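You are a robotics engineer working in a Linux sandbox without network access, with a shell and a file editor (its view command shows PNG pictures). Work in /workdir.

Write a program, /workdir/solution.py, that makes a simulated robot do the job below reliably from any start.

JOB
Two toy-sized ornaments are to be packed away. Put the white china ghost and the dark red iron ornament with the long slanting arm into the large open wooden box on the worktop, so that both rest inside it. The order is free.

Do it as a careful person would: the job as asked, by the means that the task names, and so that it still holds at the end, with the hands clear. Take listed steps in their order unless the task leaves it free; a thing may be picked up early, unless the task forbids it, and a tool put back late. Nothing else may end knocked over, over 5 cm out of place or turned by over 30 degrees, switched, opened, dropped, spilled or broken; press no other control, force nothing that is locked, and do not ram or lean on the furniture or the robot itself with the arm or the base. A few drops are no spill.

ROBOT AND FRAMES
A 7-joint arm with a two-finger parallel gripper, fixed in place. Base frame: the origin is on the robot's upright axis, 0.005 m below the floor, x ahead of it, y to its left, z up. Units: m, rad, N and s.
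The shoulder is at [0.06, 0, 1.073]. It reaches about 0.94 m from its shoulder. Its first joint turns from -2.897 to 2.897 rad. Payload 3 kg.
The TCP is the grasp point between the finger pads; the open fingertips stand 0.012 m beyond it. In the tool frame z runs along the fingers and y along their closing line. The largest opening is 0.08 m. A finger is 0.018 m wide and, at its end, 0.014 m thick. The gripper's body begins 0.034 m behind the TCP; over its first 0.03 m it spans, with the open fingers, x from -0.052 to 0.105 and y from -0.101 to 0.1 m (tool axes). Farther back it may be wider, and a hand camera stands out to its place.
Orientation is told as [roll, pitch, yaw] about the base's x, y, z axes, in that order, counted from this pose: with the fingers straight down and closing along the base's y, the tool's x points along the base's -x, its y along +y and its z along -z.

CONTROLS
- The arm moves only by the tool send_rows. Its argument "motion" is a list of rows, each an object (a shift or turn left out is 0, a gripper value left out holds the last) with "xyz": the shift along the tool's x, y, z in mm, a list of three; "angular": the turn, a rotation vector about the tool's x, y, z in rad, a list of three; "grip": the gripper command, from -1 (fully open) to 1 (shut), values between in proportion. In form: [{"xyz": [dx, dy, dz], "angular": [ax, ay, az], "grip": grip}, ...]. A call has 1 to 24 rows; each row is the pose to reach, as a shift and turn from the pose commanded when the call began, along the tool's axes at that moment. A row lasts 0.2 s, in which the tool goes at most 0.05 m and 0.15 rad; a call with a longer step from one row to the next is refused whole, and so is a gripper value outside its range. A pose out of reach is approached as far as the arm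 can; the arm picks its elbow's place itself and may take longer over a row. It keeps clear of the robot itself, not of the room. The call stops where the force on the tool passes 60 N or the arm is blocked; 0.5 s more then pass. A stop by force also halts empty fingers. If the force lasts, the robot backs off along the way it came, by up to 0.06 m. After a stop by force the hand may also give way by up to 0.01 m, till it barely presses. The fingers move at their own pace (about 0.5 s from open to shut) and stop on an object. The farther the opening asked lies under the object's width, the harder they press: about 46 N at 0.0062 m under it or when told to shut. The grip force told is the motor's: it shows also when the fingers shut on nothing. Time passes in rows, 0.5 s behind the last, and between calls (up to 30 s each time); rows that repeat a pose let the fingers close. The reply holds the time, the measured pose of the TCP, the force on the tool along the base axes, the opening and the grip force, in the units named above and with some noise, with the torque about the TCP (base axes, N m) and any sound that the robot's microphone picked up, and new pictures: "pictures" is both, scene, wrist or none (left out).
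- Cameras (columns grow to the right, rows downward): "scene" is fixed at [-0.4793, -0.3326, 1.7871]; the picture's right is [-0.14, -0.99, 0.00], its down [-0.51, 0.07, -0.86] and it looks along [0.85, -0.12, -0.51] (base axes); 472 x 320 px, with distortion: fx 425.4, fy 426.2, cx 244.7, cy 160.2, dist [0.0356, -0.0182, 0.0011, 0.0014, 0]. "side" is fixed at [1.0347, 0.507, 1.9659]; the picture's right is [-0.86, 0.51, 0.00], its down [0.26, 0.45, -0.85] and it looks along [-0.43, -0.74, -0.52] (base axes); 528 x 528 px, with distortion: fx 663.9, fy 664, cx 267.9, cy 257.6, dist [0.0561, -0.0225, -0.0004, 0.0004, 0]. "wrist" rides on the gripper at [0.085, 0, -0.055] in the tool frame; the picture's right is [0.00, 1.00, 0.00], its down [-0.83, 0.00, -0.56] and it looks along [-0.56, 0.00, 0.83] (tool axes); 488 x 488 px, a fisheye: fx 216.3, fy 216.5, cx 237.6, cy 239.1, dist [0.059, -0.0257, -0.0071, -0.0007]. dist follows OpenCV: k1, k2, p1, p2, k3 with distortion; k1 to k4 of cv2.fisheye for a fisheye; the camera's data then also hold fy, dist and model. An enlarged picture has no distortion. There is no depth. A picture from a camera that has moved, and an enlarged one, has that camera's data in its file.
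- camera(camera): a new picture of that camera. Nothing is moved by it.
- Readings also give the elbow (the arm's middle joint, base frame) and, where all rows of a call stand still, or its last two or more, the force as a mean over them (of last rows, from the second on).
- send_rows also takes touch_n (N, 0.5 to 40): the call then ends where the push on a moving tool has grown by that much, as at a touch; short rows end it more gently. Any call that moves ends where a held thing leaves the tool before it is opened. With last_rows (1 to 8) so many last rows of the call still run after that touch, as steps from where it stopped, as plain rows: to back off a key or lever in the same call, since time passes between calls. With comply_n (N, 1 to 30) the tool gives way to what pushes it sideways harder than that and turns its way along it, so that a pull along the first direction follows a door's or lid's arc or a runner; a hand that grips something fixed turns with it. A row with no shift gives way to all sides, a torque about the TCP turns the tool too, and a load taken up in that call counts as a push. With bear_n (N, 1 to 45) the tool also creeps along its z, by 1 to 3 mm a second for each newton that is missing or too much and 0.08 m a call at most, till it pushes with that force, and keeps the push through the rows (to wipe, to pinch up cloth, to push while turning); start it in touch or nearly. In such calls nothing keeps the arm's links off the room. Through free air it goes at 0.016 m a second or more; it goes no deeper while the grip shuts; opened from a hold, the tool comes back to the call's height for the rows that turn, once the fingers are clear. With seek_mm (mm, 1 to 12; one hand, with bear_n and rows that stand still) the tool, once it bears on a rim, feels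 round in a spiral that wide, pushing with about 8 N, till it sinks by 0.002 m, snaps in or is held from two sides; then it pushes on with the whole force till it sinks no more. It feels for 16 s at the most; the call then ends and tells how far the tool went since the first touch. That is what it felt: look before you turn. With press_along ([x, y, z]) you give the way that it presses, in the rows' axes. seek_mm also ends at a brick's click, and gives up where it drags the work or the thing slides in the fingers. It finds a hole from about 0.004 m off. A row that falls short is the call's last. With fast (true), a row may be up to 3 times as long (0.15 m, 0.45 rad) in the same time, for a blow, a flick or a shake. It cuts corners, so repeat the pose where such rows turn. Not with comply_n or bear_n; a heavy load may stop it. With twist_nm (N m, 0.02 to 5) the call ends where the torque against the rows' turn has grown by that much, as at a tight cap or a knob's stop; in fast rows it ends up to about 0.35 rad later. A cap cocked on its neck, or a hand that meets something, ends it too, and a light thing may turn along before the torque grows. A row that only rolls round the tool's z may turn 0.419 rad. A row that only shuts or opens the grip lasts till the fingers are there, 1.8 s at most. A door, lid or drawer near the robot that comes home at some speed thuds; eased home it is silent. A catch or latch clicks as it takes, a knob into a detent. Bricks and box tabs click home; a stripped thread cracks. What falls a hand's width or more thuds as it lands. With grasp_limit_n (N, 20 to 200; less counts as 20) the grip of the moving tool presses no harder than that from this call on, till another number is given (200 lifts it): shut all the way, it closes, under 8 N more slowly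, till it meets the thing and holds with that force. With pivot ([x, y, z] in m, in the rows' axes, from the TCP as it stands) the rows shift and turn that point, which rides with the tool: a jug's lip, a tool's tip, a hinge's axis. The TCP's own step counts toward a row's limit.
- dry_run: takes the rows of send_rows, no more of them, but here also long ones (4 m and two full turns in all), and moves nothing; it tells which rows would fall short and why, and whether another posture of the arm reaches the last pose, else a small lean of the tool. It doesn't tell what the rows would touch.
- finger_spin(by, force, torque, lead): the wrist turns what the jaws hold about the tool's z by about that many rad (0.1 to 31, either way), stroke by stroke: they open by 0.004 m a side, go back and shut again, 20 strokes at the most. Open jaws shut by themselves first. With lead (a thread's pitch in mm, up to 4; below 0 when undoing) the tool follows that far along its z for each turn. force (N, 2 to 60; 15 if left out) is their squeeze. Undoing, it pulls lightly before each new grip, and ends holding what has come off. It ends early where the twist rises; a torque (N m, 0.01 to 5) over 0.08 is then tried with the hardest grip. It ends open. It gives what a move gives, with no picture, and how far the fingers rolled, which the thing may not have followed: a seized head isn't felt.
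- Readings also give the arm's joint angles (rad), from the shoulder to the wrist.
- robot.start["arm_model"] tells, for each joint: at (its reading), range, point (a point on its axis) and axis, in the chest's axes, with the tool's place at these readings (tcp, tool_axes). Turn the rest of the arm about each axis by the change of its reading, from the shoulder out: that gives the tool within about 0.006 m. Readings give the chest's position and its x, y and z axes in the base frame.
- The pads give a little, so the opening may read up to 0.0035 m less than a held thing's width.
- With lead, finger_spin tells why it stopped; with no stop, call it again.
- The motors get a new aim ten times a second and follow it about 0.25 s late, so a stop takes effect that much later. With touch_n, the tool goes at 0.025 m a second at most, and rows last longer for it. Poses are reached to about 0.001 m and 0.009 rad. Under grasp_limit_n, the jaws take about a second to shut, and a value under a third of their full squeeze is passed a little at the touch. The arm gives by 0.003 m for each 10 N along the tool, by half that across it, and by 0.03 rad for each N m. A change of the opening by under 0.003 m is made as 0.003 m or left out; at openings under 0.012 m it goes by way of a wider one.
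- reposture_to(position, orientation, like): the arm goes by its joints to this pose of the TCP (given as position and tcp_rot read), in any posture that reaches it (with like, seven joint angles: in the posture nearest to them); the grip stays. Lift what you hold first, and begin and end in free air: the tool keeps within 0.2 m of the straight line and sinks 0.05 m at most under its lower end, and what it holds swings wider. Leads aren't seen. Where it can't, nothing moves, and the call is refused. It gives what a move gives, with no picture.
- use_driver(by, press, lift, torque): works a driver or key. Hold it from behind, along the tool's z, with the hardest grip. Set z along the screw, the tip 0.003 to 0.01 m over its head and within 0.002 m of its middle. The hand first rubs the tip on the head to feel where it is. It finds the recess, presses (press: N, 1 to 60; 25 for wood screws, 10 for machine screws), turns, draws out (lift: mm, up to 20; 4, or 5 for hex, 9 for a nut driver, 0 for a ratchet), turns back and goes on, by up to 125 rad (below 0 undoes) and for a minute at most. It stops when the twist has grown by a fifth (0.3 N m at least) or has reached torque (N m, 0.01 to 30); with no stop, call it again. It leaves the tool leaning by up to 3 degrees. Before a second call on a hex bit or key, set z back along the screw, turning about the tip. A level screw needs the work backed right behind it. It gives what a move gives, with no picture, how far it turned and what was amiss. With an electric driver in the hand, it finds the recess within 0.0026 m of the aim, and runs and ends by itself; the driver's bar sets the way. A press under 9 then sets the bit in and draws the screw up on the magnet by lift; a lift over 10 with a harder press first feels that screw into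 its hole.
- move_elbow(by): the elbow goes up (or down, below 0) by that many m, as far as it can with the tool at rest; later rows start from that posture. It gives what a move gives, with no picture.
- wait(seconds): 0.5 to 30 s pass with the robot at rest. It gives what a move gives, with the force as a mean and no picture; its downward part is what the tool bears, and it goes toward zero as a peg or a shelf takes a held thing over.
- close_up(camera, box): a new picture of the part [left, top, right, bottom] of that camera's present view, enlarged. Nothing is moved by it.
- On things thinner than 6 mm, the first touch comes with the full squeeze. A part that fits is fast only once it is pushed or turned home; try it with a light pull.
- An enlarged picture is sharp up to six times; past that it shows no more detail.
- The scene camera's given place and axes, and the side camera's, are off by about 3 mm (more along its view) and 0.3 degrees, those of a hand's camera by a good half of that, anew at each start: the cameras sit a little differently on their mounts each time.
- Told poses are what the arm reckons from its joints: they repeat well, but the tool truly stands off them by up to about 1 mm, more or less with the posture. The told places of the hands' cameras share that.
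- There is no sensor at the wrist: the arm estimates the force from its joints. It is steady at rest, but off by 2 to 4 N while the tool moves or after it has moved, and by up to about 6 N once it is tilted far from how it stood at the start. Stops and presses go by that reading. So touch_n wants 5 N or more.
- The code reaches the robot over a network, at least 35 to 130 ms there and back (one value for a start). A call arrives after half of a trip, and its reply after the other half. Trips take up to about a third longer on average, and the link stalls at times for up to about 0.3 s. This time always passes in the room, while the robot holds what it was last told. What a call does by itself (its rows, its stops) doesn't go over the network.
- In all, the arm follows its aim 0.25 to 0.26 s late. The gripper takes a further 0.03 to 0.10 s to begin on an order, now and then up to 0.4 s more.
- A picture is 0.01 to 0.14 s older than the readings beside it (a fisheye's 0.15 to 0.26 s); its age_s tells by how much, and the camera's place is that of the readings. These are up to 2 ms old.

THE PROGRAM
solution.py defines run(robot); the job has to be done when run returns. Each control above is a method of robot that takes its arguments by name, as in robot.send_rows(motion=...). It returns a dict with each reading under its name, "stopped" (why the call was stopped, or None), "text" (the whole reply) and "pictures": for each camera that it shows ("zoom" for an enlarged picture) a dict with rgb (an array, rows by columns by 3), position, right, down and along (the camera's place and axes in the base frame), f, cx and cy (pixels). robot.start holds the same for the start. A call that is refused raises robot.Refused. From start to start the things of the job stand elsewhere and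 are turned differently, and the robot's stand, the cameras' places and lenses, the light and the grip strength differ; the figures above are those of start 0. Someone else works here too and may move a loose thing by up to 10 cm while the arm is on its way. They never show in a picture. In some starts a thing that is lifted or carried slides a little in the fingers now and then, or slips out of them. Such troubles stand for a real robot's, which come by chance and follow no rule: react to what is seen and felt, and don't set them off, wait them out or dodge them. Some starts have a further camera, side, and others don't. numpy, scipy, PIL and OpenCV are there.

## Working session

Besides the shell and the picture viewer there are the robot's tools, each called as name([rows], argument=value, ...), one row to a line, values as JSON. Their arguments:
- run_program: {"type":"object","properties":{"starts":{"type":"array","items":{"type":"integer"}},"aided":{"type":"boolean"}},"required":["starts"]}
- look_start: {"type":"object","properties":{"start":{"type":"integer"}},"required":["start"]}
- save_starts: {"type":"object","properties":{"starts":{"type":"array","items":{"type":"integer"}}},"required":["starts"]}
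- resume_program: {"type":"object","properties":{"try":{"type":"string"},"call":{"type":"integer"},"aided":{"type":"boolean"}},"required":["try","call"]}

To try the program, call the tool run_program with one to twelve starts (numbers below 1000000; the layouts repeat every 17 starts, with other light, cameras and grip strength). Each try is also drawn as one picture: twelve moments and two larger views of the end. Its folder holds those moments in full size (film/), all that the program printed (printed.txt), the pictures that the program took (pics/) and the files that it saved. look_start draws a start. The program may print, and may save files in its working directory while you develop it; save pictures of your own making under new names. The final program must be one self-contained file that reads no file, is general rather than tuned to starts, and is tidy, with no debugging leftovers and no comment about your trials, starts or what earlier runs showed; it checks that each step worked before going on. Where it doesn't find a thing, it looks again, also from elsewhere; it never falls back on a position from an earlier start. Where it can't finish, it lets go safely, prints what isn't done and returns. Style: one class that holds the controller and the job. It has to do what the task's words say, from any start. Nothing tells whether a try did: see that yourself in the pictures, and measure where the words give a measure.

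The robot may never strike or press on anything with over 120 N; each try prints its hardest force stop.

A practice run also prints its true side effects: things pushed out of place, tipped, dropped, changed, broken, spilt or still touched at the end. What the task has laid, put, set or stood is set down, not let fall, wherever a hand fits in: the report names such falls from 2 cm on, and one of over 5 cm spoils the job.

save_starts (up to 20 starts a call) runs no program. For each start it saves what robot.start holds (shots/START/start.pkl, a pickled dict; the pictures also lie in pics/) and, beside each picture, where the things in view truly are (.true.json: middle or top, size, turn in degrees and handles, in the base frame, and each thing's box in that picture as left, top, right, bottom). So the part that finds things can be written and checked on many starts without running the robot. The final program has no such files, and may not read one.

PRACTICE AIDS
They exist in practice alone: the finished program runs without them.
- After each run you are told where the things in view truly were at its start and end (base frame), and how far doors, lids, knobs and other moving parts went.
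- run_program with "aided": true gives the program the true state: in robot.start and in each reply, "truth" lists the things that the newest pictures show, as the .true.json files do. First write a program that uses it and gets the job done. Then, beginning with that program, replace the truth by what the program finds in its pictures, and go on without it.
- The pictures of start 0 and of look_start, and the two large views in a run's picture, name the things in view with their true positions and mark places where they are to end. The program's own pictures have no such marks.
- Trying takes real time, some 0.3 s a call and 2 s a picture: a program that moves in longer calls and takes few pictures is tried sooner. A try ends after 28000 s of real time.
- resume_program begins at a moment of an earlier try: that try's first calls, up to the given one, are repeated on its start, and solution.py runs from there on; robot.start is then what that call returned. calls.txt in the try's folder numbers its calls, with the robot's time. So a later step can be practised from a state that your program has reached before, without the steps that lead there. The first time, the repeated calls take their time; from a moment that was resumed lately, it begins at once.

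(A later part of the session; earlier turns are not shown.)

```bash
cd /workdir/dev && sed -n 1,420p core.py
```

```text
"""Pack the china ghost and the iron ornament into the open wooden box.

Shape models of the furniture, the box and the two ornaments are fitted to the
pictures. Grasps, set-downs and the ways between them are then chosen with a
sphere model of the arm, and every step is checked by sight or by feel.
"""
import itertools

import cv2
import numpy as np
from scipy.ndimage import gaussian_filter
from scipy.spatial import ConvexHull
from scipy.spatial.transform import Rotation


class Packer:
    """Perception, planning, arm control and the job. Poses are 4x4 matrices in the base frame."""

    # Blocks are (x0, x1, y0, y1, z0, z1). The kitchen's frame lies on the worktop at the
    # microwave's front left corner, with x towards the wall; its pose is found in the pictures.
    WORKTOP_HEIGHT = 0.91  # a standard kitchen's; only seeds the search
    WORKTOP = (-0.155, 0.47, -0.565, 1.7, -0.04, 0.0)
    MICROWAVE = (0.0, 0.38, -0.515, 0.0, 0.0, 0.3)
    SHELF = (0.175, 0.47, -0.16, 1.7, 0.505, 0.545)
    FURNITURE = (WORKTOP, MICROWAVE, SHELF)
    KEEP_OUT = (
        (-1.5, 0.47, -1.5, 2.0, -1.0, 0.0),        # all under the worktop's level
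        (0.47, 1.0, -1.5, 2.0, -1.0, 2.0),         # wall
        (0.175, 0.47, -0.16, 1.7, 0.545, 1.5),     # what stands on the shelf
        (0.15, 0.47, -1.5, -0.16, 0.52, 1.5),      # wine rack
        (0.07, 0.2, 0.12, 0.36, 0.56, 1.5),        # hanging plant
        (0.23, 0.47, -0.08, -0.04, 0.42, 0.505),   # shelf brackets
        (0.35, 0.47, -0.08, -0.04, 0.31, 0.42),
        (0.23, 0.47, 0.78, 0.83, 0.42, 0.505),
        (0.35, 0.47, 0.78, 0.83, 0.31, 0.42),
        (-0.05, 0.0, -0.4, -0.35, 0.04, 0.27),     # microwave's handle
        (0.13, 0.265, -0.415, -0.28, 0.3, 0.445),  # skull
        (-0.155, 0.47, 0.85, 1.7, 0.0, 0.03),      # cutting board
    )
    # Where an ornament may be while it is not seen: on the microwave, and on the worktop or the box.
    HAUNTS = ((*MICROWAVE[:5], 0.44), (*WORKTOP[:5], 0.19))
    STAND = (
        (-0.03, 0.15, -0.09, 0.09, 0.0, 1.13),     # the arm's foot and shoulder
        (-0.195, -0.135, 0.138, 0.198, 0.0, 1.5),  # mast
        (-0.2, -0.08, 0.1, 0.29, 1.5, 1.6),        # mast head
    )
    BOX, BOX_WALL = (-0.21, 0.21, -0.15, 0.15, 0.0, 0.09), 0.01
    TRAY, TRAY_WALL = (-0.08, 0.08, -0.1, 0.1, 0.0, 0.03), 0.006
    TRAY_SEAT = (0.105, -0.117, 0.3)  # on the microwave; only seeds the search

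    # Spheres (x, y, z, radius) round the upper arm, the elbow, the forearm and the wrist, by link.
    LINKS = {
        2: [(0.0, 0.0, -0.08, 0.065), (0.02, 0.02, -0.03, 0.065)],
        3: [(0.0, -0.055, 0.0, 0.062), (0.0, 0.055, 0.0, 0.062), (-0.05, 0.0, 0.04, 0.06)],
        4: [(0.0, 0.0, -0.29, 0.06), (0.0, 0.01, -0.23, 0.06), (0.0, 0.05, -0.18, 0.045),
            (0.0, 0.075, -0.125, 0.042), (0.0, 0.08, -0.065, 0.045), (0.0, 0.075, 0.0, 0.057),
            (0.0, 0.005, 0.0, 0.06)],
    }
    FINGERS_DOWN = np.diag([-1.0, 1.0, -1.0])
    CAMERA = np.array([0.085, 0.0, -0.055])
    SIGHT_LINE = np.array([-0.44, 0.0, 0.898])  # from the hand's camera, passing clear of the fingers
    MAX_OPENING = 0.08
    EMPTY = 0.005
    ROW_TIME = 0.2

    STANDOFF, LIFT, HOVER = 0.09, 0.045, 0.11
    GRIPS = ((0.08, 0.001, 0.0), (0.018, 0.001, 1.5), (0.012, -0.004, 4.0))  # spare opening, depth, cost
    ROOMY, TOO_TIGHT, UNFIT = 0.035, 0.004, 100.0
    GOOD_EDGES, ENOUGH_IN_SIGHT, FAIR_MATCH, SURE_MATCH = 0.25, 0.6, 0.55, 0.8
    CLOSE = 0.17  # within this distance the hand's camera sees only part of a thing
    NEAR, CLEAR, FAR = 0.3, 0.42, 0.65  # up to these it tells a thing's height, its pose, its place
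    SHADES = (60, 30, 20)  # histogram bins of redness, blueness and lightness
    ROUNDS, ATTEMPTS = 3, 7

    def __init__(self, robot):
        self.robot = robot
        self.state = robot.start
        self.random = np.random.default_rng(0)
        self.build_arm(robot.start["arm_model"], robot.start["chest position"])
        self.shapes = {"iron": self.iron_shape(), "ghost": self.ghost_shape()}
        for shape in self.shapes.values():
            shape["corners"] = np.concatenate(shape["parts"])
            shape["rests"] = self.resting_poses(shape)
        self.kitchen = self.tray = self.box = None
        self.things = dict.fromkeys(self.shapes)  # each thing's last known pose
        self.sightings = {}                       # for the things whose pose is certain, the view that showed it
        self.setbacks = dict.fromkeys(self.shapes, 0)
        self.sought, self.opening = "iron", self.MAX_OPENING
        self.held = self.hold = self.origin = self.origin_joints = None
        self.looked, self.blocked = [], []        # earlier viewpoints, and tool poses that could not be reached

    # ------------------------------------------------------------------ geometry

    @staticmethod
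    def pose(position=(0.0, 0.0, 0.0), turn=np.eye(3)):
        position, turn = np.asarray(position, float), np.asarray(turn, float)
        poses = np.zeros(np.broadcast_shapes(position.shape[:-1], turn.shape[:-2]) + (4, 4))
        poses[..., :3, :3], poses[..., :3, 3], poses[..., 3, 3] = turn, position, 1.0
        return poses

    @staticmethod
    def turn(vectors):
        vectors = np.asarray(vectors, float)
        return Rotation.from_rotvec(vectors.reshape(-1, 3)).as_matrix().reshape(vectors.shape + (3,))

    @classmethod
    def level_pose(cls, values):
        """Poses from rows of (x, y, z, yaw)."""
        values = np.asarray(values, float)
        return cls.pose(values[..., :3], cls.turn(values[..., 3:] * [0, 0, 1]))

    @staticmethod
    def carry(poses, points):
        """Points given in the frames of these poses, in the frame that holds the poses."""
        return np.asarray(points) @ np.swapaxes(poses[..., :3, :3], -1, -2) + poses[..., None, :3, 3]

    @staticmethod
    def shift(first, second):
        """How far poses are apart, a turn counting at 0.1 m from the axis."""
        change = first - second
        return np.linalg.norm(change[..., :3, 3], axis=-1) + 0.07 * np.linalg.norm(change[..., :3, :3], axis=(-2, -1))

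    @staticmethod
    def unit(vectors):
        return vectors / (np.linalg.norm(vectors, axis=-1, keepdims=True) + 1e-12)

    @staticmethod
    def grid(*axes):
        return np.stack(np.meshgrid(*axes, indexing="ij"), -1).reshape(-1, len(axes)).astype(float)

    @staticmethod
    def hollow(block, wall):
        """The floor and the four walls of an open box."""
        x0, x1, y0, y1, z0, z1 = block
        return [(x0, x1, y0, y1, z0, z0 + wall),
                (x0, x0 + wall, y0, y1, z0, z1), (x1 - wall, x1, y0, y1, z0, z1),
                (x0, x1, y0, y0 + wall, z0, z1), (x0, x1, y1 - wall, y1, z0, z1)]

    @classmethod
    def edges(cls, block, spacing):
        """Points along the edges of a block, each followed by its edge's direction."""
        rows = []
        for a, b in itertools.combinations(cls.grid(block[0:2], block[2:4], block[4:6]), 2):
            if np.count_nonzero(a != b) == 1:
                count = max(2, round(np.linalg.norm(b - a) / spacing))
                rows += [np.r_[a + (b - a) * (i + 0.5) / count, cls.unit(b - a)] for i in range(count)]
        return np.array(rows)

    @classmethod
    def climb(cls, score, values, steps, halvings):
        """Pattern search for the values with the highest score; score takes rows of values."""
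        values, steps = np.array(values, float), np.array(steps, float)
        pattern = cls.grid(*[(0, -1, 1) if step else (0,) for step in steps])
        if np.count_nonzero(steps) > 4:
            pattern = pattern[np.count_nonzero(pattern, axis=1) <= 2]
        for _ in range(8 * halvings):
            trials = values + pattern * steps
            scores = score(trials)
            best = int(np.argmax(scores))
            values = trials[best]
            if best == 0:
                steps, halvings = steps / 2, halvings - 1
                if not halvings:
                    break
        return values, scores[best]

    @classmethod
    def hidden(cls, eye, points, solids, slack=0.008):
        """Whether the line of sight from the eye to each point passes through a solid."""
        blocked = np.zeros(np.broadcast_shapes(np.shape(eye), points.shape)[:-1], bool)
        for frame, blocks in solids:
            start = (eye - frame[:3, 3]) @ frame[:3, :3]
            ray = (points - eye) @ frame[:3, :3] + 1e-9
            reach = 1 - slack / np.linalg.norm(ray, axis=-1)
            for block in np.asarray(blocks):
                low, high = (block[0:6:2] - start) / ray, (block[1:6:2] - start) / ray
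                enter, leave = np.minimum(low, high).max(-1), np.maximum(low, high).min(-1)
                blocked |= (enter < leave) & (leave > 0) & (enter < reach)
        return blocked

    @staticmethod
    def gaps_to_solids(points, solids):
        """Each point's distance from the nearest solid, below zero inside of one."""
        gaps = np.full(points.shape[:-1], 1.0, np.float32)
        for frame, blocks in solids:
            local = np.moveaxis((points - frame[:3, 3]) @ frame[:3, :3], -1, 0).astype(np.float32, order="C")
            for block in blocks:
                x, y, z = (np.maximum(block[2 * i] - local[i], local[i] - block[2 * i + 1]) for i in range(3))
                outside = np.sqrt(np.maximum(x, 0) ** 2 + np.maximum(y, 0) ** 2 + np.maximum(z, 0) ** 2)
                gaps = np.minimum(gaps, outside + np.minimum(np.maximum(np.maximum(x, y), z), 0))
        return gaps

    def solids(self):
        """The furniture, the tray and the box, each as its pose and its blocks."""
        return [(self.kitchen, self.FURNITURE), (self.tray, self.hollow(self.TRAY, self.TRAY_WALL)),
                (self.box, self.hollow(self.BOX, self.BOX_WALL))]

    def tool(self):
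        turn = Rotation.from_euler("xyz", self.state["tcp_rot"]).as_matrix() @ self.FINGERS_DOWN
        return self.pose(self.state["position"], turn)

    # ------------------------------------------------------------------ pictures

    @staticmethod
    def project(view, points):
        offset = points - view["position"]
        x, y, z = offset @ view["right"], offset @ view["down"], offset @ view["along"]
        k = view.get("dist", np.zeros(5))
        if view.get("model") == "fisheye":
            radius = np.hypot(x, y) + 1e-9
            angle = np.minimum(np.arctan2(radius, z), 1.5)
            a2 = angle * angle
            scale = angle * (1 + a2 * (k[0] + a2 * (k[1] + a2 * (k[2] + a2 * k[3])))) / radius
            x, y = x * scale, y * scale
        else:
            x, y = x / np.maximum(z, 1e-3), y / np.maximum(z, 1e-3)
            r2 = np.minimum(x * x + y * y, 2.0)
            scale = 1 + r2 * (k[0] + r2 * k[1])
            x, y = (x * scale + 2 * k[2] * x * y + k[3] * (r2 + 2 * x * x),
                    y * scale + 2 * k[3] * x * y + k[2] * (r2 + 2 * y * y))
        return np.stack([view["f"] * x + view["cx"], view.get("fy", view["f"]) * y + view["cy"]], -1)

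    @staticmethod
    def sample(layer, pixels):
        """The layer's values at these pixels, zero outside of the picture."""
        flat = pixels.reshape(-1, 2).astype(np.float32)
        rows = np.resize(flat, (len(flat) // 1024 + 1, 1024, 2))
        values = cv2.remap(layer, np.clip(rows, -9, 9999), None, cv2.INTER_LINEAR)
        return values.reshape((-1,) + layer.shape[2:])[:len(flat)].reshape(pixels.shape[:-1] + layer.shape[2:])

    def fisheye_rays(self, view):
        """Each pixel's direction of sight, and its distance from the picture's middle."""
        height, width = view["rgb"].shape[:2]
        row, column = np.mgrid[:height, :width]
        x, y = (column - view["cx"]) / view["f"], (row - view["cy"]) / view["fy"]
        radius = np.hypot(x, y) + 1e-9
        angles, k = np.linspace(0, 1.3, 200), view["dist"]
        angle = np.interp(radius, angles * np.polyval(np.r_[k[::-1], 1], angles ** 2), angles)
        local = np.stack([x * np.sin(angle) / radius, y * np.sin(angle) / radius, np.cos(angle)], -1)
        return local @ np.array([view["right"], view["down"], view["along"]]), radius

    def prepare(self, picture):
        """A picture with the mask of its usable pixels and its layers of edge and colour evidence."""
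        view = dict(picture)
        colour = cv2.GaussianBlur(view["rgb"].astype(np.float32), (0, 0), 0.8)
        usable = np.ones(colour.shape[:2], bool)
        if view.get("model") == "fisheye":
            view["rays"], radius = self.fisheye_rays(view)
            gap = self.state["width"] / 2
            hand = [(-0.03, 0.024, -0.11, 0.11, -0.1, -0.033)]
            for side in (-1, 1):
                hand += [(-0.011, 0.011, *sorted((side * (gap - 0.002), side * (gap + 0.016))), -0.015, 0.014),
                         (-0.013, 0.013, *sorted((side * gap, side * (gap + 0.029))), -0.04, -0.009)]
            usable = (radius < 1.1) & ~self.hidden(view["position"], view["position"] + view["rays"],
                                                   [(self.tool(), hand)])
        view["usable"] = usable
        red, green, blue = np.moveaxis(colour, -1, 0)
        soft = lambda value, scale: np.clip(value / scale, -1, 1)
        view["wood"] = usable * np.minimum.reduce([soft(red - 1.4 * blue, 20), soft(red - 0.95 * green, 10),
                                                   soft(red - 80, 20)])
        view["wall"] = usable * soft(green - 1.15 * red - 5, 10)
        view["dark"] = usable * soft(85 - colour.max(-1), 25)
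        redness, blueness = np.log((red + 6) / (green + 6)), np.log((blue + 6) / (green + 6))
        light = np.log(colour.max(-1) + 6)
        view["red"] = np.minimum(soft(redness - np.minimum(0.6, 0.22 - 0.8 * blueness), 0.15), soft(light - 3.1, 0.4))
        view["iron"] = usable * view["red"]
        view["ghost"] = usable * np.minimum.reduce([soft(0.55 + blueness - redness, 0.15), soft(redness + 0.2, 0.08),
                                                    soft(0.35 - redness, 0.08), soft(light - 4.1, 0.4)])
        bins = 20 * (redness + 1), 10 * (blueness + 2), 5 * (light - 2)
        view["shades"] = np.ravel_multi_index([axis.astype(int) for axis in bins], self.SHADES, mode="clip")

        tone = np.log(colour + 20)
        dx, dy = cv2.Sobel(tone, cv2.CV_32F, 1, 0) / 8, cv2.Sobel(tone, cv2.CV_32F, 0, 1) / 8
        edge = np.stack([(dx * dx - dy * dy).sum(-1), (2 * dx * dy).sum(-1)], -1)
        energy = (dx * dx + dy * dy).sum(-1, keepdims=True)
        edge *= np.sqrt(energy) / (np.sqrt(energy) + 0.04) / (energy + 1e-9)
        edge *= cv2.erode(usable.astype(np.uint8), np.ones((5, 5), np.uint8))[..., None]
        view["edges"] = [cv2.GaussianBlur(edge, (0, 0), sigma) * sigma ** 0.5 for sigma in (0.7, 2.5)]
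        return view

    def edge_support(self, view, poses, wire, coarse):
        """For each pose and each point of a wire model: how well the picture has that edge there."""
        pixels = self.project(view, self.carry(poses, wire[:, :3]))
        along = self.unit(self.project(view, self.carry(poses, wire[:, :3] + 0.005 * wire[:, 3:])) - pixels)
        edge = self.sample(view["edges"][coarse], pixels)
        x, y = along[..., 0], along[..., 1]
        return edge[..., 0] * (y * y - x * x) - edge[..., 1] * 2 * x * y

    def in_sight(self, view, points, solids):
        usable = self.sample(view["usable"].astype(np.float32), self.project(view, points)) > 0.99
        return usable & ~self.hidden(view["position"], points, solids)

    def fit_wire(self, views, frame, wire, blocks, others, lift):
        """Refine a level pose by the edges in sight; gives it with its mean edge support."""
        for coarse, step in ((1, 0.012), (0, 0.003)):
            solids = others + [(frame, blocks)]
            seen = [wire[self.in_sight(view, self.carry(frame, wire[:, :3]), solids)] for view in views]

            def score(values):
                poses = frame @ self.level_pose(values)
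                return sum(self.edge_support(view, poses, part, coarse).sum(-1) for view, part in zip(views, seen))

            values, total = self.climb(score, np.zeros(4), (step, step, lift * step, 2 * step), 3)
            frame = frame @ self.level_pose(values)
        return frame, total / max(sum(map(len, seen)), len(wire) / 4)

    # ------------------------------------------------------------------ finding the kitchen and the box

    def guess_kitchen(self, views):
        """Likely poses of the kitchen, by where wood, wall and the black microwave show."""
        probes = [
            ("wood", 1.0, np.r_[self.grid(np.arange(-0.12, 0.45, 0.11), np.arange(0.05, 1.1, 0.15), 0),
                                self.grid((-0.12, -0.05), np.arange(-0.5, 0, 0.1), 0)]),
            ("wood", -0.7, self.grid((-0.21, -0.28), np.arange(-0.5, 1.1, 0.1), 0)),
            ("wall", 0.7, self.grid(0.47, np.arange(0.1, 1.1, 0.12), (0.06, 0.25))),
            ("dark", 1.0, self.grid((0.04, 0.2, 0.34), np.arange(-0.46, 0, 0.14), (0.04, 0.25))),
        ]

        def score(values):
            poses = np.linalg.inv(self.level_pose(values))
            return sum(weight * self.sample(view[layer], self.project(view, self.carry(poses, points))).mean(-1)
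                       for view in views for layer, weight, points in probes)

        stands = self.grid(np.arange(-0.85, -0.2, 0.07), np.arange(-0.6, 1.1, 0.07), -self.WORKTOP_HEIGHT,
                           np.radians(np.arange(0, 360, 8)))
        best = stands[np.argsort(-score(stands))[:4]]
        return [np.linalg.inv(self.level_pose(self.climb(score, values, (0.03, 0.03, 0, 0.06), 3)[0]))
                for values in best]

    def fit_kitchen(self, views, guesses):
        """The kitchen's best pose near one of these guesses, with its edge support."""
        microwave = (*self.MICROWAVE[:4], 0.012, 0.297)
        wire = np.concatenate([self.edges(self.WORKTOP, 0.04), self.edges(self.SHELF, 0.06),
                               self.edges(microwave, 0.015), self.edges(self.TRAY, 0.02) + (*self.TRAY_SEAT, 0, 0, 0)])
        wire = wire[(wire[:, 1] < 1.0) & (wire[:, 2] >= 0)]
        return max((self.fit_wire(views, guess, wire, self.FURNITURE, [], 0.5) for guess in guesses),
                   key=lambda fit: fit[1])

    def guess_container(self, views, block, places):
        """The likeliest of these places (x, y, z, yaw) in the kitchen for an open box, by the edges of its rim."""
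        rim = self.edges(block, 0.03)
        rim = rim[rim[:, 2] == block[5]]
        poses = self.kitchen @ self.level_pose(places)
        scores = sum(self.edge_support(view, poses, rim, 1).mean(-1) for view in views)
        guesses = []
        for _ in range(6):
            best = np.argmax(scores)
            guesses.append(poses[best])
            scores[(np.abs(places - places[best]) < (0.2 * block[1], 0.2 * block[1], 1, 0.2)).all(-1)] = -np.inf
        return guesses

    def fit_container(self, views, block, wall, guesses):
        """An open box's best pose near one of these guesses, with its edge support."""
        x0, x1, y0, y1, z0, z1 = block
        inner = self.edges((x0 + wall, x1 - wall, y0 + wall, y1 - wall, z0 + wall, z1), 0.015)
        wire, others = np.r_[self.edges(block, 0.015), inner], [(self.kitchen, self.FURNITURE)]
        return max((self.fit_wire(views, guess, wire, self.hollow(block, wall), others, 0) for guess in guesses),
                   key=lambda fit: fit[1])

    def search_box(self, views):
        """The best pose of the box anywhere on the worktop, with its edge support."""
        places = self.grid(np.arange(-0.1, 0.36, 0.015), np.arange(0.12, 1.0, 0.015), 0,
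                           np.radians(np.arange(0, 180, 5)))
        guesses = self.guess_container(views, self.BOX, places)
        return self.fit_container(views, self.BOX, self.BOX_WALL, guesses if self.box is None else [self.box] + guesses)

    # ------------------------------------------------------------------ the ornaments

    @classmethod
    def tube(cls, start, end, first_radius, last_radius, sides=12):
        """Corners of a tapered tube whose axis lies in the x-z plane."""
        across = np.array([0.0, 1.0, 0.0])
        other = np.cross(cls.unit(np.subtract(end, start)), across)
        angles = np.arange(sides) * 2 * np.pi / sides
        ring = np.outer(np.cos(angles), across) + np.outer(np.sin(angles), other)
        return np.r_[start + first_radius * ring, end + last_radius * ring]

    @classmethod
    def iron_shape(cls):
        """Plate, post, slanting arm and ring.

        A handle is (middle, axis, width, cost, limit): the fingers close across the axis, and their closing
        line may have a part of at most 1 along the limit vector, so that no fingertip meets the post or plate.
        """
        tail, tip = np.array([-0.049, 0, 0.0825]), np.array([0.111, 0, 0.0935])
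        arm = [(tail + (tip - tail) * t, 0.0148 - 0.005 * t) for t in np.linspace(0, 1, 9)]
        ring = [np.array([-0.055 + 0.035 * np.cos(a), 0, 0.0565 + 0.04 * np.sin(a)])
                for a in np.linspace(0, 2 * np.pi, 13)]
        plate = (-0.049, 0.049, -0.035, 0.035, 0.0, 0.007)
        parts = [cls.grid((0, *plate[0:2]), (0, *plate[2:4]), plate[4:6]),
                 cls.tube((0, 0, 0.005), (0, 0, 0.072), 0.011, 0.011)]
        parts += [cls.tube(a, b, ra, rb) for (a, ra), (b, rb) in zip(arm[:-1:2], arm[2::2])]
        parts += [cls.tube(a, b, 0.004, 0.004, 6) for a, b in zip(ring, ring[1:])]
        spheres = np.r_[[(*point, radius) for point, radius in arm], [(*point, 0.006) for point in ring[4:11]],
                        cls.grid(0, 0, (0.02, 0.04, 0.06), 0.012),
                        cls.grid((-0.044, 0, 0.044), (-0.03, 0, 0.03), 0.005, 0.007)]
        axis = cls.unit(tip - tail)
        handles = [((0.006, 0, 0.086), axis, 0.027, 0.0, (0, 0, 7)),
                   ((0.022, 0, 0.0874), axis, 0.026, 0.7, (0, 0, 0)),
                   ((0.036, 0, 0.0884), axis, 0.025, 3.0, (0, 0, 0)),
                   ((-0.022, 0, 0.0844), axis, 0.028, 3.0, (0, 0, 1.5)),
                   ((-0.009, 0, 0.048), (0, 0, 1), 0.04, 1.0, (0, 4, 0))]
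        return dict(parts=parts, spheres=spheres, blocks=[plate], handles=handles, middle=np.array([0.005, 0, 0.05]),
                    radius=0.125, round=False)

    @classmethod
    def ghost_shape(cls):
        """A round head on a flaring skirt, with handles like the iron's."""
        profile = [(0, 0.036), (0.04, 0.033), (0.07, 0.0265), (0.088, 0.0215), (0.11, 0.0207),
                   (0.122, 0.015), (0.13, 0.004)]
        parts = [cls.tube((0, 0, a), (0, 0, b), ra, rb, 20) for (a, ra), (b, rb) in zip(profile, profile[1:])]
        hem = cls.tube((0, 0, 0.01), (0, 0, 0.02), 0.026, 0.026, 6)[:6]
        spheres = np.r_[[(0, 0, 0.033, 0.034), (0, 0, 0.06, 0.028), (0, 0, 0.085, 0.023), (0, 0, 0.109, 0.021)],
                        np.c_[hem, np.full(6, 0.01)]]
        handles = [((0, 0, height), (0, 0, 1), width, cost, (0, 0, 0))
                   for height, width, cost in ((0.105, 0.042, 0.8), (0.098, 0.042, 0), (0.09, 0.043, 0),
                                               (0.065, 0.055, 1.0))]
        return dict(parts=parts, spheres=spheres, blocks=[], handles=handles, middle=np.array([0, 0, 0.05]),
                    radius=0.09, round=True)
```

```bash
cd /workdir/dev && sed -n 420,800p core.py
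```

```text
    @classmethod
    def resting_poses(cls, shape):
        """The ways a shape can rest on a level surface, upright first, with its middle over the origin."""
        corners = shape["corners"] - shape["middle"]
        hull = ConvexHull(corners)
        downs = [np.array([0.0, 0.0, -1.0])]
        for facet, (*normal, offset) in sorted(zip(hull.simplices, hull.equations), key=lambda item: -item[1][3]):
            normal = np.array(normal)
            stable = np.linalg.lstsq(corners[facet].T, -offset * normal, rcond=None)[0].min() > -1e-6
            alike = [abs(normal[2] - down[2]) < 0.3 if shape["round"] else normal @ down > 0.95 for down in downs]
            if stable and -offset < 0.07 and normal[2] < 0.9 and not any(alike):
                downs.append(normal)
        turns = [Rotation.align_vectors([[0, 0, -1]], [down])[0].as_matrix() for down in downs]
        return np.array([cls.pose((0, 0, (corners @ down).max()) - turn @ shape["middle"], turn)
                         for down, turn in zip(downs, turns)])

    def middle(self, name, pose):
        return self.carry(pose, self.shapes[name]["middle"][None])[..., 0, :]

    def corners(self, name, pose):
        return self.carry(pose, self.shapes[name]["corners"])

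    def support_height(self, points):
        """The height of the surface under each of these points."""
        heights = np.full(len(points), self.kitchen[2, 3])
        tops = [(self.kitchen, self.MICROWAVE, self.MICROWAVE[5]), (self.tray, self.TRAY, self.TRAY_WALL),
                (self.box, self.BOX, self.BOX_WALL)]
        for frame, block, top in tops:
            x, y, _ = self.carry(np.linalg.inv(frame), points).T
            heights[(x > block[0]) & (x < block[1]) & (y > block[2]) & (y < block[3])] = frame[2, 3] + top
        return heights

    def screens(self, name):
        """The solids that can hide the named thing."""
        solids = self.solids()
        for other, pose in self.things.items():
            if other != name and pose is not None:
                spheres = self.shapes[other]["spheres"]
                solids.append((pose, np.repeat(spheres[:, :3], 2, 1) + 0.9 * spheres[:, 3:] * ([-1, 1] * 3)))
        return solids

    def silhouette(self, view, name, pose, window):
        parts = self.shapes[name]["parts"]
        pixels = self.project(view, self.corners(name, pose)) - (window[1].start, window[0].start)
        pixels = np.round(16 * pixels).astype(np.int32)
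        mask = np.zeros(view["usable"][window].shape, np.uint8)
        first = 0
        for part in parts:
            cv2.fillConvexPoly(mask, cv2.convexHull(pixels[first:first + len(part)]), 1, cv2.LINE_8, 4)
            first += len(part)
        return mask

    def surroundings(self, view, name, pose):
        """The picture's window round a thing, and which of its pixels nothing else hides."""
        eye, corners, distance = view["position"], self.corners(name, pose), self.distance(view, name, pose)
        pixels, border = self.project(view, corners), 6 + 0.025 * view["f"] / distance
        size = view["usable"].shape[::-1]
        left, top = np.clip(pixels.min(0) - border, 0, np.subtract(size, 4)).astype(int)
        right, bottom = np.clip(pixels.max(0) + border, (left + 4, top + 4), size).astype(int)
        window = slice(top, bottom), slice(left, right)
        rays = view["rays"][window][::2, ::2]
        to_ground = max(eye[2] - corners[:, 2].min() - 0.004, 0.01) / np.maximum(-rays[..., 2], 1e-6)
        ends = eye + rays * np.minimum(distance - 0.015, to_ground)[..., None]
        covered = self.hidden(eye, ends, self.screens(name), 0.0).astype(np.uint8)
        covered = cv2.resize(cv2.dilate(covered, np.ones((2, 2), np.uint8)), (right - left, bottom - top))
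        return window, view["usable"][window] & (covered == 0)

    def evidence(self, view, name, pose):
        """Like surroundings, and with a layer that tells each pixel's likeness to the thing (-1 to 1).

        It leans mostly on the colours found inside and outside of the outline, so the light does not matter.
        """
        window, clear = self.surroundings(view, name, pose)
        inside, shades = self.silhouette(view, name, pose, window) > 0, view["shades"][window]
        own, other = (gaussian_filter(np.bincount(part, minlength=np.prod(self.SHADES)).reshape(self.SHADES)
                                      / max(len(part), 1), 0.7).ravel()[shades]
                      for part in (shades[clear & inside], shades[clear & ~inside]))
        layer = 0.7 * (own - other) / (own + other + 1e-5) + 0.3 * view[name][window]
        return window, clear, (clear * layer).astype(np.float32)

    def distance(self, view, name, pose):
        return np.linalg.norm(self.middle(name, pose) - view["position"])

    def shows(self, view, name, pose):
        """Whether the view would show enough of a thing at this pose."""
        points = self.carry(pose, self.shapes[name]["spheres"][:, :3])
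        return (self.distance(view, name, pose) < self.FAR
                and self.in_sight(view, points, self.screens(name)).mean() >= self.ENOUGH_IN_SIGHT)

    def match(self, view, name, pose):
        """How well a patch of the thing's colour fills its outline at this pose and ends sharply there (0 to 1)."""
        window, clear, layer = self.evidence(view, name, pose)
        mask = self.silhouette(view, name, pose, window)
        reach = 2 + int(0.008 * view["f"] / self.distance(view, name, pose))
        inside = clear & (mask > 0)
        rim = clear & (cv2.dilate(mask, np.ones((2 * reach + 1,) * 2, np.uint8)) > mask)
        if min(inside.sum(), rim.sum()) < 80 or not self.shows(view, name, pose):
            return 0.0
        dy, dx = np.gradient(cv2.GaussianBlur(mask.astype(np.float32), (0, 0), 0.8))
        steep, edge = np.hypot(dx, dy) + 1e-9, (view["edges"][0][window] + view["edges"][1][window]) / 2
        along = (edge[..., 0] * (dx * dx - dy * dy) + edge[..., 1] * 2 * dx * dy) / steep
        return min(np.mean(layer[inside] > 0) - np.mean(layer[rim] > 0), 2 * np.mean(view[name][window][inside] > 0),
                   1.8 * along[clear].sum() / steep[clear].sum())

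    def fit_thing(self, views, name, pose, step, lift=False, tilt=False):
        """Refine a thing's place and heading, and if so told also its height and its tilt."""
        layers = []
        for view in views:
            window, _, layer = self.evidence(view, name, pose)
            layers.append((view, window, self.distance(view, name, pose) ** 2 * layer))
        middle = self.middle(name, pose)
        ray = self.unit((middle - views[-1]["position"] + 1e-6) * (1, 1, lift))
        across = self.unit(np.cross(ray, (0, 0, 1)))
        shifts = np.array([2 * ray, across, np.cross(ray, across)])
        spin, corners = not (self.shapes[name]["round"] and pose[2, 2] > 0.99), self.corners(name, pose)
        lowest = min(self.support_height(corners).min() - 0.006, corners[:, 2].min() - 1e-6)

        def moved(values):
            return self.pose(middle + values[..., :3] @ shifts, self.turn(values[..., 3:])) @ self.pose(-middle) @ pose

        def score(trials):
            return np.array([-np.inf if self.corners(name, trial)[:, 2].min() < lowest else
                             sum(np.vdot(layer, self.silhouette(view, name, trial, window))
                                 for view, window, layer in layers) for trial in moved(trials)])

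        steps = step * np.array([1, 1, lift, 20 * tilt, 20 * tilt, 12 * spin])
        return moved(self.climb(score, np.zeros(6), steps, 3)[0])

    def follow(self, view, name, pose):
        """Refine a thing's pose in a new view; gives it with its match."""
        near = self.distance(view, name, pose) < self.NEAR
        for step in (0.005, 0.002):
            pose = self.fit_thing([view], name, pose, step, near)
        return pose, self.match(view, name, pose)

    def settle(self, name, pose):
        """This pose raised or lowered onto the surface under it."""
        drop = self.support_height(self.middle(name, pose)[None])[0] - self.corners(name, pose)[:, 2].min()
        return self.pose((0, 0, drop)) @ pose

    def credible(self, view, name, pose):
        """Whether a thing found at this pose would rest on something, over the worktop and well within the picture."""
        inward = self.carry(np.linalg.inv(self.kitchen), [self.middle(name, pose)])[0, 0]
        gap = self.gaps_to_solids(self.corners(name, pose), self.screens(name)).min()
        return (inward > self.WORKTOP[0] and abs(gap) < 0.015
                and self.in_sight(view, self.corners(name, pose), []).mean() > 0.8)

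    def search(self, view, name):
        """Likely resting poses of the thing on the worktop, on the microwave or in the box, with their matches."""
        shape = self.shapes[name]
        places = self.carry(self.kitchen, self.grid(np.arange(-0.15, 0.46, 0.012), np.arange(-0.56, 1.2, 0.012), 0))
        places[:, 2] = self.support_height(places)
        places = places[np.linalg.norm(places - view["position"], axis=1) < self.FAR]
        places = places[self.in_sight(view, places + (0, 0, 0.055), self.screens(name))]
        if not len(places):
            return []
        middles = places + (0, 0, 0.04)
        rays = self.unit(middles - view["position"])
        across = self.unit(np.cross(rays, (0.01, 0, 1)))
        angles = np.linspace(0, 2 * np.pi, 12, endpoint=False)[:, None, None]
        halo = middles + shape["radius"] * (np.cos(angles) * across + np.sin(angles) * np.cross(rays, across))
        colour = np.maximum(view[name], 0).astype(np.float32)
        around = self.sample(colour, self.project(view, halo)).mean(0)
        promise = self.sample(cv2.GaussianBlur(colour, (0, 0), 4), self.project(view, middles)) - around
        keep = np.argsort(-promise)[:min(300, np.sum(promise > 0.15))]
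        index, yaw = self.grid(keep, np.radians(np.arange(0, 360, 12))).T
        index, fits = index.astype(int), []
        for rest in shape["rests"] if len(keep) else ():
            poses = self.level_pose(np.c_[places[index], yaw]) @ rest
            scores = self.sample(colour, self.project(view, self.carry(poses, shape["spheres"][:, :3]))).mean(-1)
            scores -= around[index]
            for _ in range(4):
                best = np.argmax(scores)
                if scores[best] < 0.25:
                    break
                pose = self.fit_thing([view], name, poses[best], 0.008)
                if self.credible(view, name, pose):
                    fits.append((pose, self.match(view, name, pose)))
                close = np.linalg.norm(places[index] - places[index[best]], axis=1) < 0.05
                scores[close & ((shape["round"] and rest[2, 2] > 0.99) | (np.cos(yaw - yaw[best]) > 0.5))] = -np.inf
        return sorted(fits, key=lambda fit: -fit[1])

    def tumble(self, view, name, pose):
        """Poses of any attitude, with their matches, for the patch of colour that this pose fits only roughly."""
        distance, middle = self.distance(view, name, pose), self.shapes[name]["middle"]
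        column, row = np.clip(self.project(view, self.middle(name, pose)), 0, np.subtract(view["usable"].shape, 1))
        reach = 1.3 * self.shapes[name]["radius"] * view["f"] / distance
        window = tuple(slice(int(max(centre - reach, 0)), int(centre + reach)) for centre in (row, column))
        labels = cv2.connectedComponents((view[name][window] > 0).astype(np.uint8))[1]
        overlaps = np.bincount(labels[self.silhouette(view, name, pose, window) > 0], minlength=2)
        patch, rays, trials = labels == 1 + np.argmax(overlaps[1:]), view["rays"][window], []
        aim = self.unit(rays[patch].sum(0))
        for turn in Rotation.random(200 if self.shapes[name]["round"] else 1500, random_state=0).as_matrix():
            trial = self.pose(view["position"] + distance * aim - turn @ middle, turn)
            mask = self.silhouette(view, name, trial, window) > 0
            scale = np.sqrt((mask.sum() + 1) / (patch.sum() + 1))
            if 0.7 < scale < 1.3:
                trial[:3, 3] += distance * (scale * (2 * aim - self.unit(rays[mask].sum(0))) - aim)
                trials.append((np.sum(patch != self.silhouette(view, name, trial, window)), trial))
        for _, trial in sorted(trials, key=lambda trial: trial[0])[:8]:
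            for step in (0.008, 0.005, 0.002):
                trial = self.fit_thing([view], name, trial, step, True, True)
            if self.credible(view, name, trial):
                yield trial, self.match(view, name, trial)

    def locate(self, view, name):
        """The thing's best pose in this view with its match: near its last one, or elsewhere, or leaning."""
        last, fits = self.things[name], [(None, 0.0)]
        if last is not None and self.shows(view, name, last):
            pose, quality = self.follow(view, name, last)
            if self.distance(view, name, last) < self.CLOSE:  # too near for a search, and in the hand's shadow
                return pose, quality + 0.2
            fits.append((pose, quality))
        if fits[-1][1] < self.SURE_MATCH:
            fits += [self.follow(view, name, pose) for pose, _ in self.search(view, name)[:3]]
        pose, quality = max(fits, key=lambda fit: fit[1])
        if 0.2 < quality < self.SURE_MATCH and self.distance(view, name, pose) < self.CLEAR:
            fits += [(trial, match - 0.1) for trial, match in self.tumble(view, name, pose) if match > self.SURE_MATCH]
        return max(fits, key=lambda fit: fit[1])

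    # ------------------------------------------------------------------ the arm's model

    def build_arm(self, model, chest):
        """Joint axes and link offsets with every joint at zero."""
        axes, points = self.unit(np.array(model["axis"])), np.array(model["point"] + [model["tcp"]]) + chest
        tool = np.array(model["tool_axes"]).T
        for joint, angle in enumerate(model["at"]):
            back = self.turn(-angle * axes[joint])
            points[joint + 1:] = points[joint] + (points[joint + 1:] - points[joint]) @ back.T
            axes[joint + 1:], tool = axes[joint + 1:] @ back.T, back @ tool
        self.axes, self.offsets, self.tool_turn = axes, np.diff(points, axis=0, prepend=0), tool
        self.limits = np.array(model["range"]).T + [[0.1], [-0.1]]
        self.limits[0, 1], self.limits[:, 3] = -1.15, (0.6, 2.8)  # the elbow stays bent, and out of the stand

    def frames(self, joints):
        """Poses of the seven links and of the tool."""
        turns = self.turn(joints[..., None] * self.axes)
        links = self.pose(self.offsets, np.concatenate(
            [turns, np.broadcast_to(self.tool_turn, turns.shape[:-3] + (1, 3, 3))], -3))
        for link in range(1, 8):
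            links[..., link, :, :] = links[..., link - 1, :, :] @ links[..., link, :, :]
        return links

    def solve(self, goals, joints, rounds):
        """Joint angles for tool poses by least joint motion, as the arm itself moves; and which are reached."""
        joints = np.array(joints, float)
        for left in range(rounds, -1, -1):
            frames = self.frames(joints)
            tool = frames[:, 7]
            twist = Rotation.from_matrix(goals[:, :3, :3] @ tool[:, :3, :3].swapaxes(1, 2)).as_rotvec()
            error = np.c_[goals[:, :3, 3] - tool[:, :3, 3], 0.3 * twist]
            if not left:
                return joints, np.linalg.norm(error, axis=1) < 0.002
            axes = np.einsum("nlij,lj->nli", frames[:, :7, :3, :3], self.axes)
            effect = np.concatenate([np.cross(axes, tool[:, None, :3, 3] - frames[:, :7, :3, 3]), 0.3 * axes], -1)
            damped = effect.swapaxes(1, 2) @ effect + 2e-4 * np.eye(6)
            step = (effect @ np.linalg.solve(damped, error[..., None]))[..., 0]
            step /= np.maximum(1, np.abs(step).max(1, keepdims=True) / 0.4)
            joints = np.clip(joints + step, *self.limits)

    def joints(self):
        return np.array(self.state["joint angles"])

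    def hand(self, opening=MAX_OPENING):
        """Spheres (x, y, z, radius) round the fingers, the gripper, its camera and the wrist, in the tool frame."""
        gap = opening / 2
        return np.r_[self.grid(0, (-gap - 0.008, gap + 0.008), (0.003, -0.009), 0.0095),
                     self.grid(0, (-gap - 0.015, gap + 0.015), -0.024, 0.013),
                     self.grid((-0.012, 0.012), np.linspace(-0.092, 0.092, 6), -0.044, 0.01),
                     self.grid(0, np.linspace(-0.082, 0.082, 7), -0.055, 0.022),
                     self.grid(0, np.linspace(-0.072, 0.072, 5), -0.084, 0.034),
                     self.grid(0, 0, (-0.125, -0.165, -0.205, -0.245), 0.05),
                     [(0, 0.08, -0.115, 0.022), (0, -0.06, -0.118, 0.034), (0.085, 0, -0.058, 0.024),
                      (0.055, 0, -0.082, 0.016), (-0.03, 0, -0.063, 0.028)]]

    def gap_to_thing(self, centres, radii, name, pose):
        """The least distance of each set of spheres from the named thing at this pose."""
        spheres = self.shapes[name]["spheres"]
        others = self.carry(pose, spheres[:, :3])
        squares = (centres ** 2).sum(-1)[..., None] - 2 * centres @ others.T + (others ** 2).sum(-1)
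        gaps = np.minimum((np.sqrt(np.maximum(squares, 0)) - spheres[:, 3]).min(-1),
                          self.gaps_to_solids(centres, [(pose, self.shapes[name]["blocks"])]))
        return (gaps - radii).min(-1)

    def clearance(self, centres, radii, ignore=None):
        """The least distance of each set of spheres from the room, the stand, the box and the ornaments."""
        solids = self.solids() + [(self.kitchen, self.KEEP_OUT), (np.eye(4), self.STAND)]
        if self.things["ghost"] is None:
            solids.append((self.kitchen, self.HAUNTS[:1]))
        least = (self.gaps_to_solids(centres, solids) - radii).min(-1)
        for name, pose in self.things.items():
            if pose is not None and name not in (ignore, self.held):
                least = np.minimum(least, self.gap_to_thing(centres, radii, name, pose))
        return least

    def hand_clearance(self, tools, spheres, ignore=None):
        return self.clearance(self.carry(tools, spheres[:, :3]), spheres[:, 3], ignore)

    def working_clearance(self, tools, opening, name):
        """The clearance of a hand that feels its way to a thing: the fingers may come nearer than the rest."""
        hand = self.hand(opening)
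        return np.minimum(3 * self.hand_clearance(tools, hand[:6], name) + self.TOO_TIGHT,
                          self.hand_clearance(tools, hand[6:], name) - 0.002)

    def link_clearance(self, frames):
        centres = np.concatenate([self.carry(frames[..., link, :, :], np.array(spheres)[:, :3])
                                  for link, spheres in self.LINKS.items()], -2)
        return self.clearance(centres, np.concatenate(list(self.LINKS.values()))[:, 3]) - 0.005

    def exposure(self, tools):
        """How deep the hand reaches into the space where the sought thing may be, as long as that is not seen."""
        hand = self.hand()
        gaps = self.gaps_to_solids(self.carry(tools, hand[:, :3]), [(self.kitchen, self.HAUNTS)]) - hand[:, 3]
        return np.clip(0.02 - gaps.min(-1), 0, 0.06) * (not self.held and not self.seen_nearby(self.sought))

    @classmethod
    def risk(cls, clearance):
        """The cost of coming this near to something."""
        return 8 * np.maximum(0, 1 - clearance / cls.ROOMY) ** 2 + np.where(
            clearance < cls.TOO_TIGHT, cls.UNFIT * (1 + 100 * (cls.TOO_TIGHT - clearance)), 0)

    # ------------------------------------------------------------------ planning

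    def strain(self, lines, joints):
        """The cost for the arm of following lines of tool poses from these joint angles, and where it ends."""
        course, reached = [joints], True
        for step in range(lines.shape[1]):
            joints, there = self.solve(lines[:, step], joints, 4)
            course.append(joints)
            reached = reached & there
        course = np.stack(course, 1)
        slack = np.minimum(course - self.limits[0], self.limits[1] - course).min(1)
        cost = 3 * (np.maximum(0, 1 - slack / 0.35) ** 2).sum(1) + self.UNFIT * ~reached
        cost += 2 * np.maximum(0, np.abs(course[:, -1] - course[:, 0]).max(1) - 0.6)
        return cost + self.risk(self.link_clearance(self.frames(course)).min(1)), joints

    def postures(self, lines, near):
        """For each line of tool poses: the cost of the best posture to follow it in, and its first joint angles."""
        wrists = lines[:, 0, :3, 3] - 0.2 * lines[:, 0, :3, 2] - self.offsets[0]
        seeds = [np.tile(near, (len(lines), 1))]
        for swing, roll in itertools.product((-0.7, 0.0, 0.7), (0.6, -2.2)):
            seeds.append(np.tile([swing, -0.1, -swing, 1.8, 0.0, 1.3, roll], (len(lines), 1)))
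            seeds[-1][:, 0] += np.arctan2(wrists[:, 1], wrists[:, 0])
        repeated = np.tile(lines, (len(seeds), 1, 1, 1))
        joints, reached = self.solve(repeated[:, 0], np.concatenate(seeds), 18)
        costs = np.full(len(joints), 10.0 * self.UNFIT)
        if reached.any():
            costs[reached] = self.strain(repeated[reached], joints[reached])[0]
        costs += 0.5 * np.linalg.norm((joints - near) * (1, 1, 1, 1, 0.7, 0.7, 0.5), axis=1)
        best = costs.reshape(len(seeds), -1).argmin(0) * len(lines) + np.arange(len(lines))
        return costs[best], joints[best]

    def grasp_line(self, grasps):
        """Tool poses of the approach to a grasp and of the lift after it."""
        approach = [grasps @ self.pose((0, 0, -back)) for back in np.linspace(self.STANDOFF, 0, 4)]
        return np.stack(approach + [self.pose((0, 0, self.LIFT)) @ grasps], -3)

    def grasp_risk(self, name, grasps, width, opening):
        """The cost of how near the hand comes to its surroundings in these grasps."""
        lines = self.grasp_line(grasps)
        lifted = self.pose((0, 0, self.LIFT)) @ self.things[name]
        load = self.hand_clearance(lifted, self.shapes[name]["spheres"], name)
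        going = self.working_clearance(lines[:, :4], opening, name).min(1, initial=1.0)
        leaving = self.working_clearance(lines[:, 4], width, name)
        return self.risk(np.minimum(going, leaving)) + self.UNFIT * (load < -0.02)

    def ways(self, leans, bearing_step):
        """Directions of approach, with how far each leans from straight down."""
        lean, bearing = np.radians(self.grid(leans, np.arange(0, 360, bearing_step))).T
        return np.c_[np.sin(lean) * np.cos(bearing), np.sin(lean) * np.sin(bearing), -np.cos(lean)], lean

    def variety(self, name, tools):
        """Costs for these tool poses that keep an attempt that failed from being made over and over."""
        costs = self.random.uniform(0, 0.5 * self.setbacks[name], len(tools))
        for tool in self.blocked:
            costs += self.UNFIT * (self.shift(tools, tool) < 0.035)
        return costs

    def grasps(self, name):
        """Groups of grasps that suit the thing as it lies, room or no room: (tool poses, costs, width, opening)."""
```

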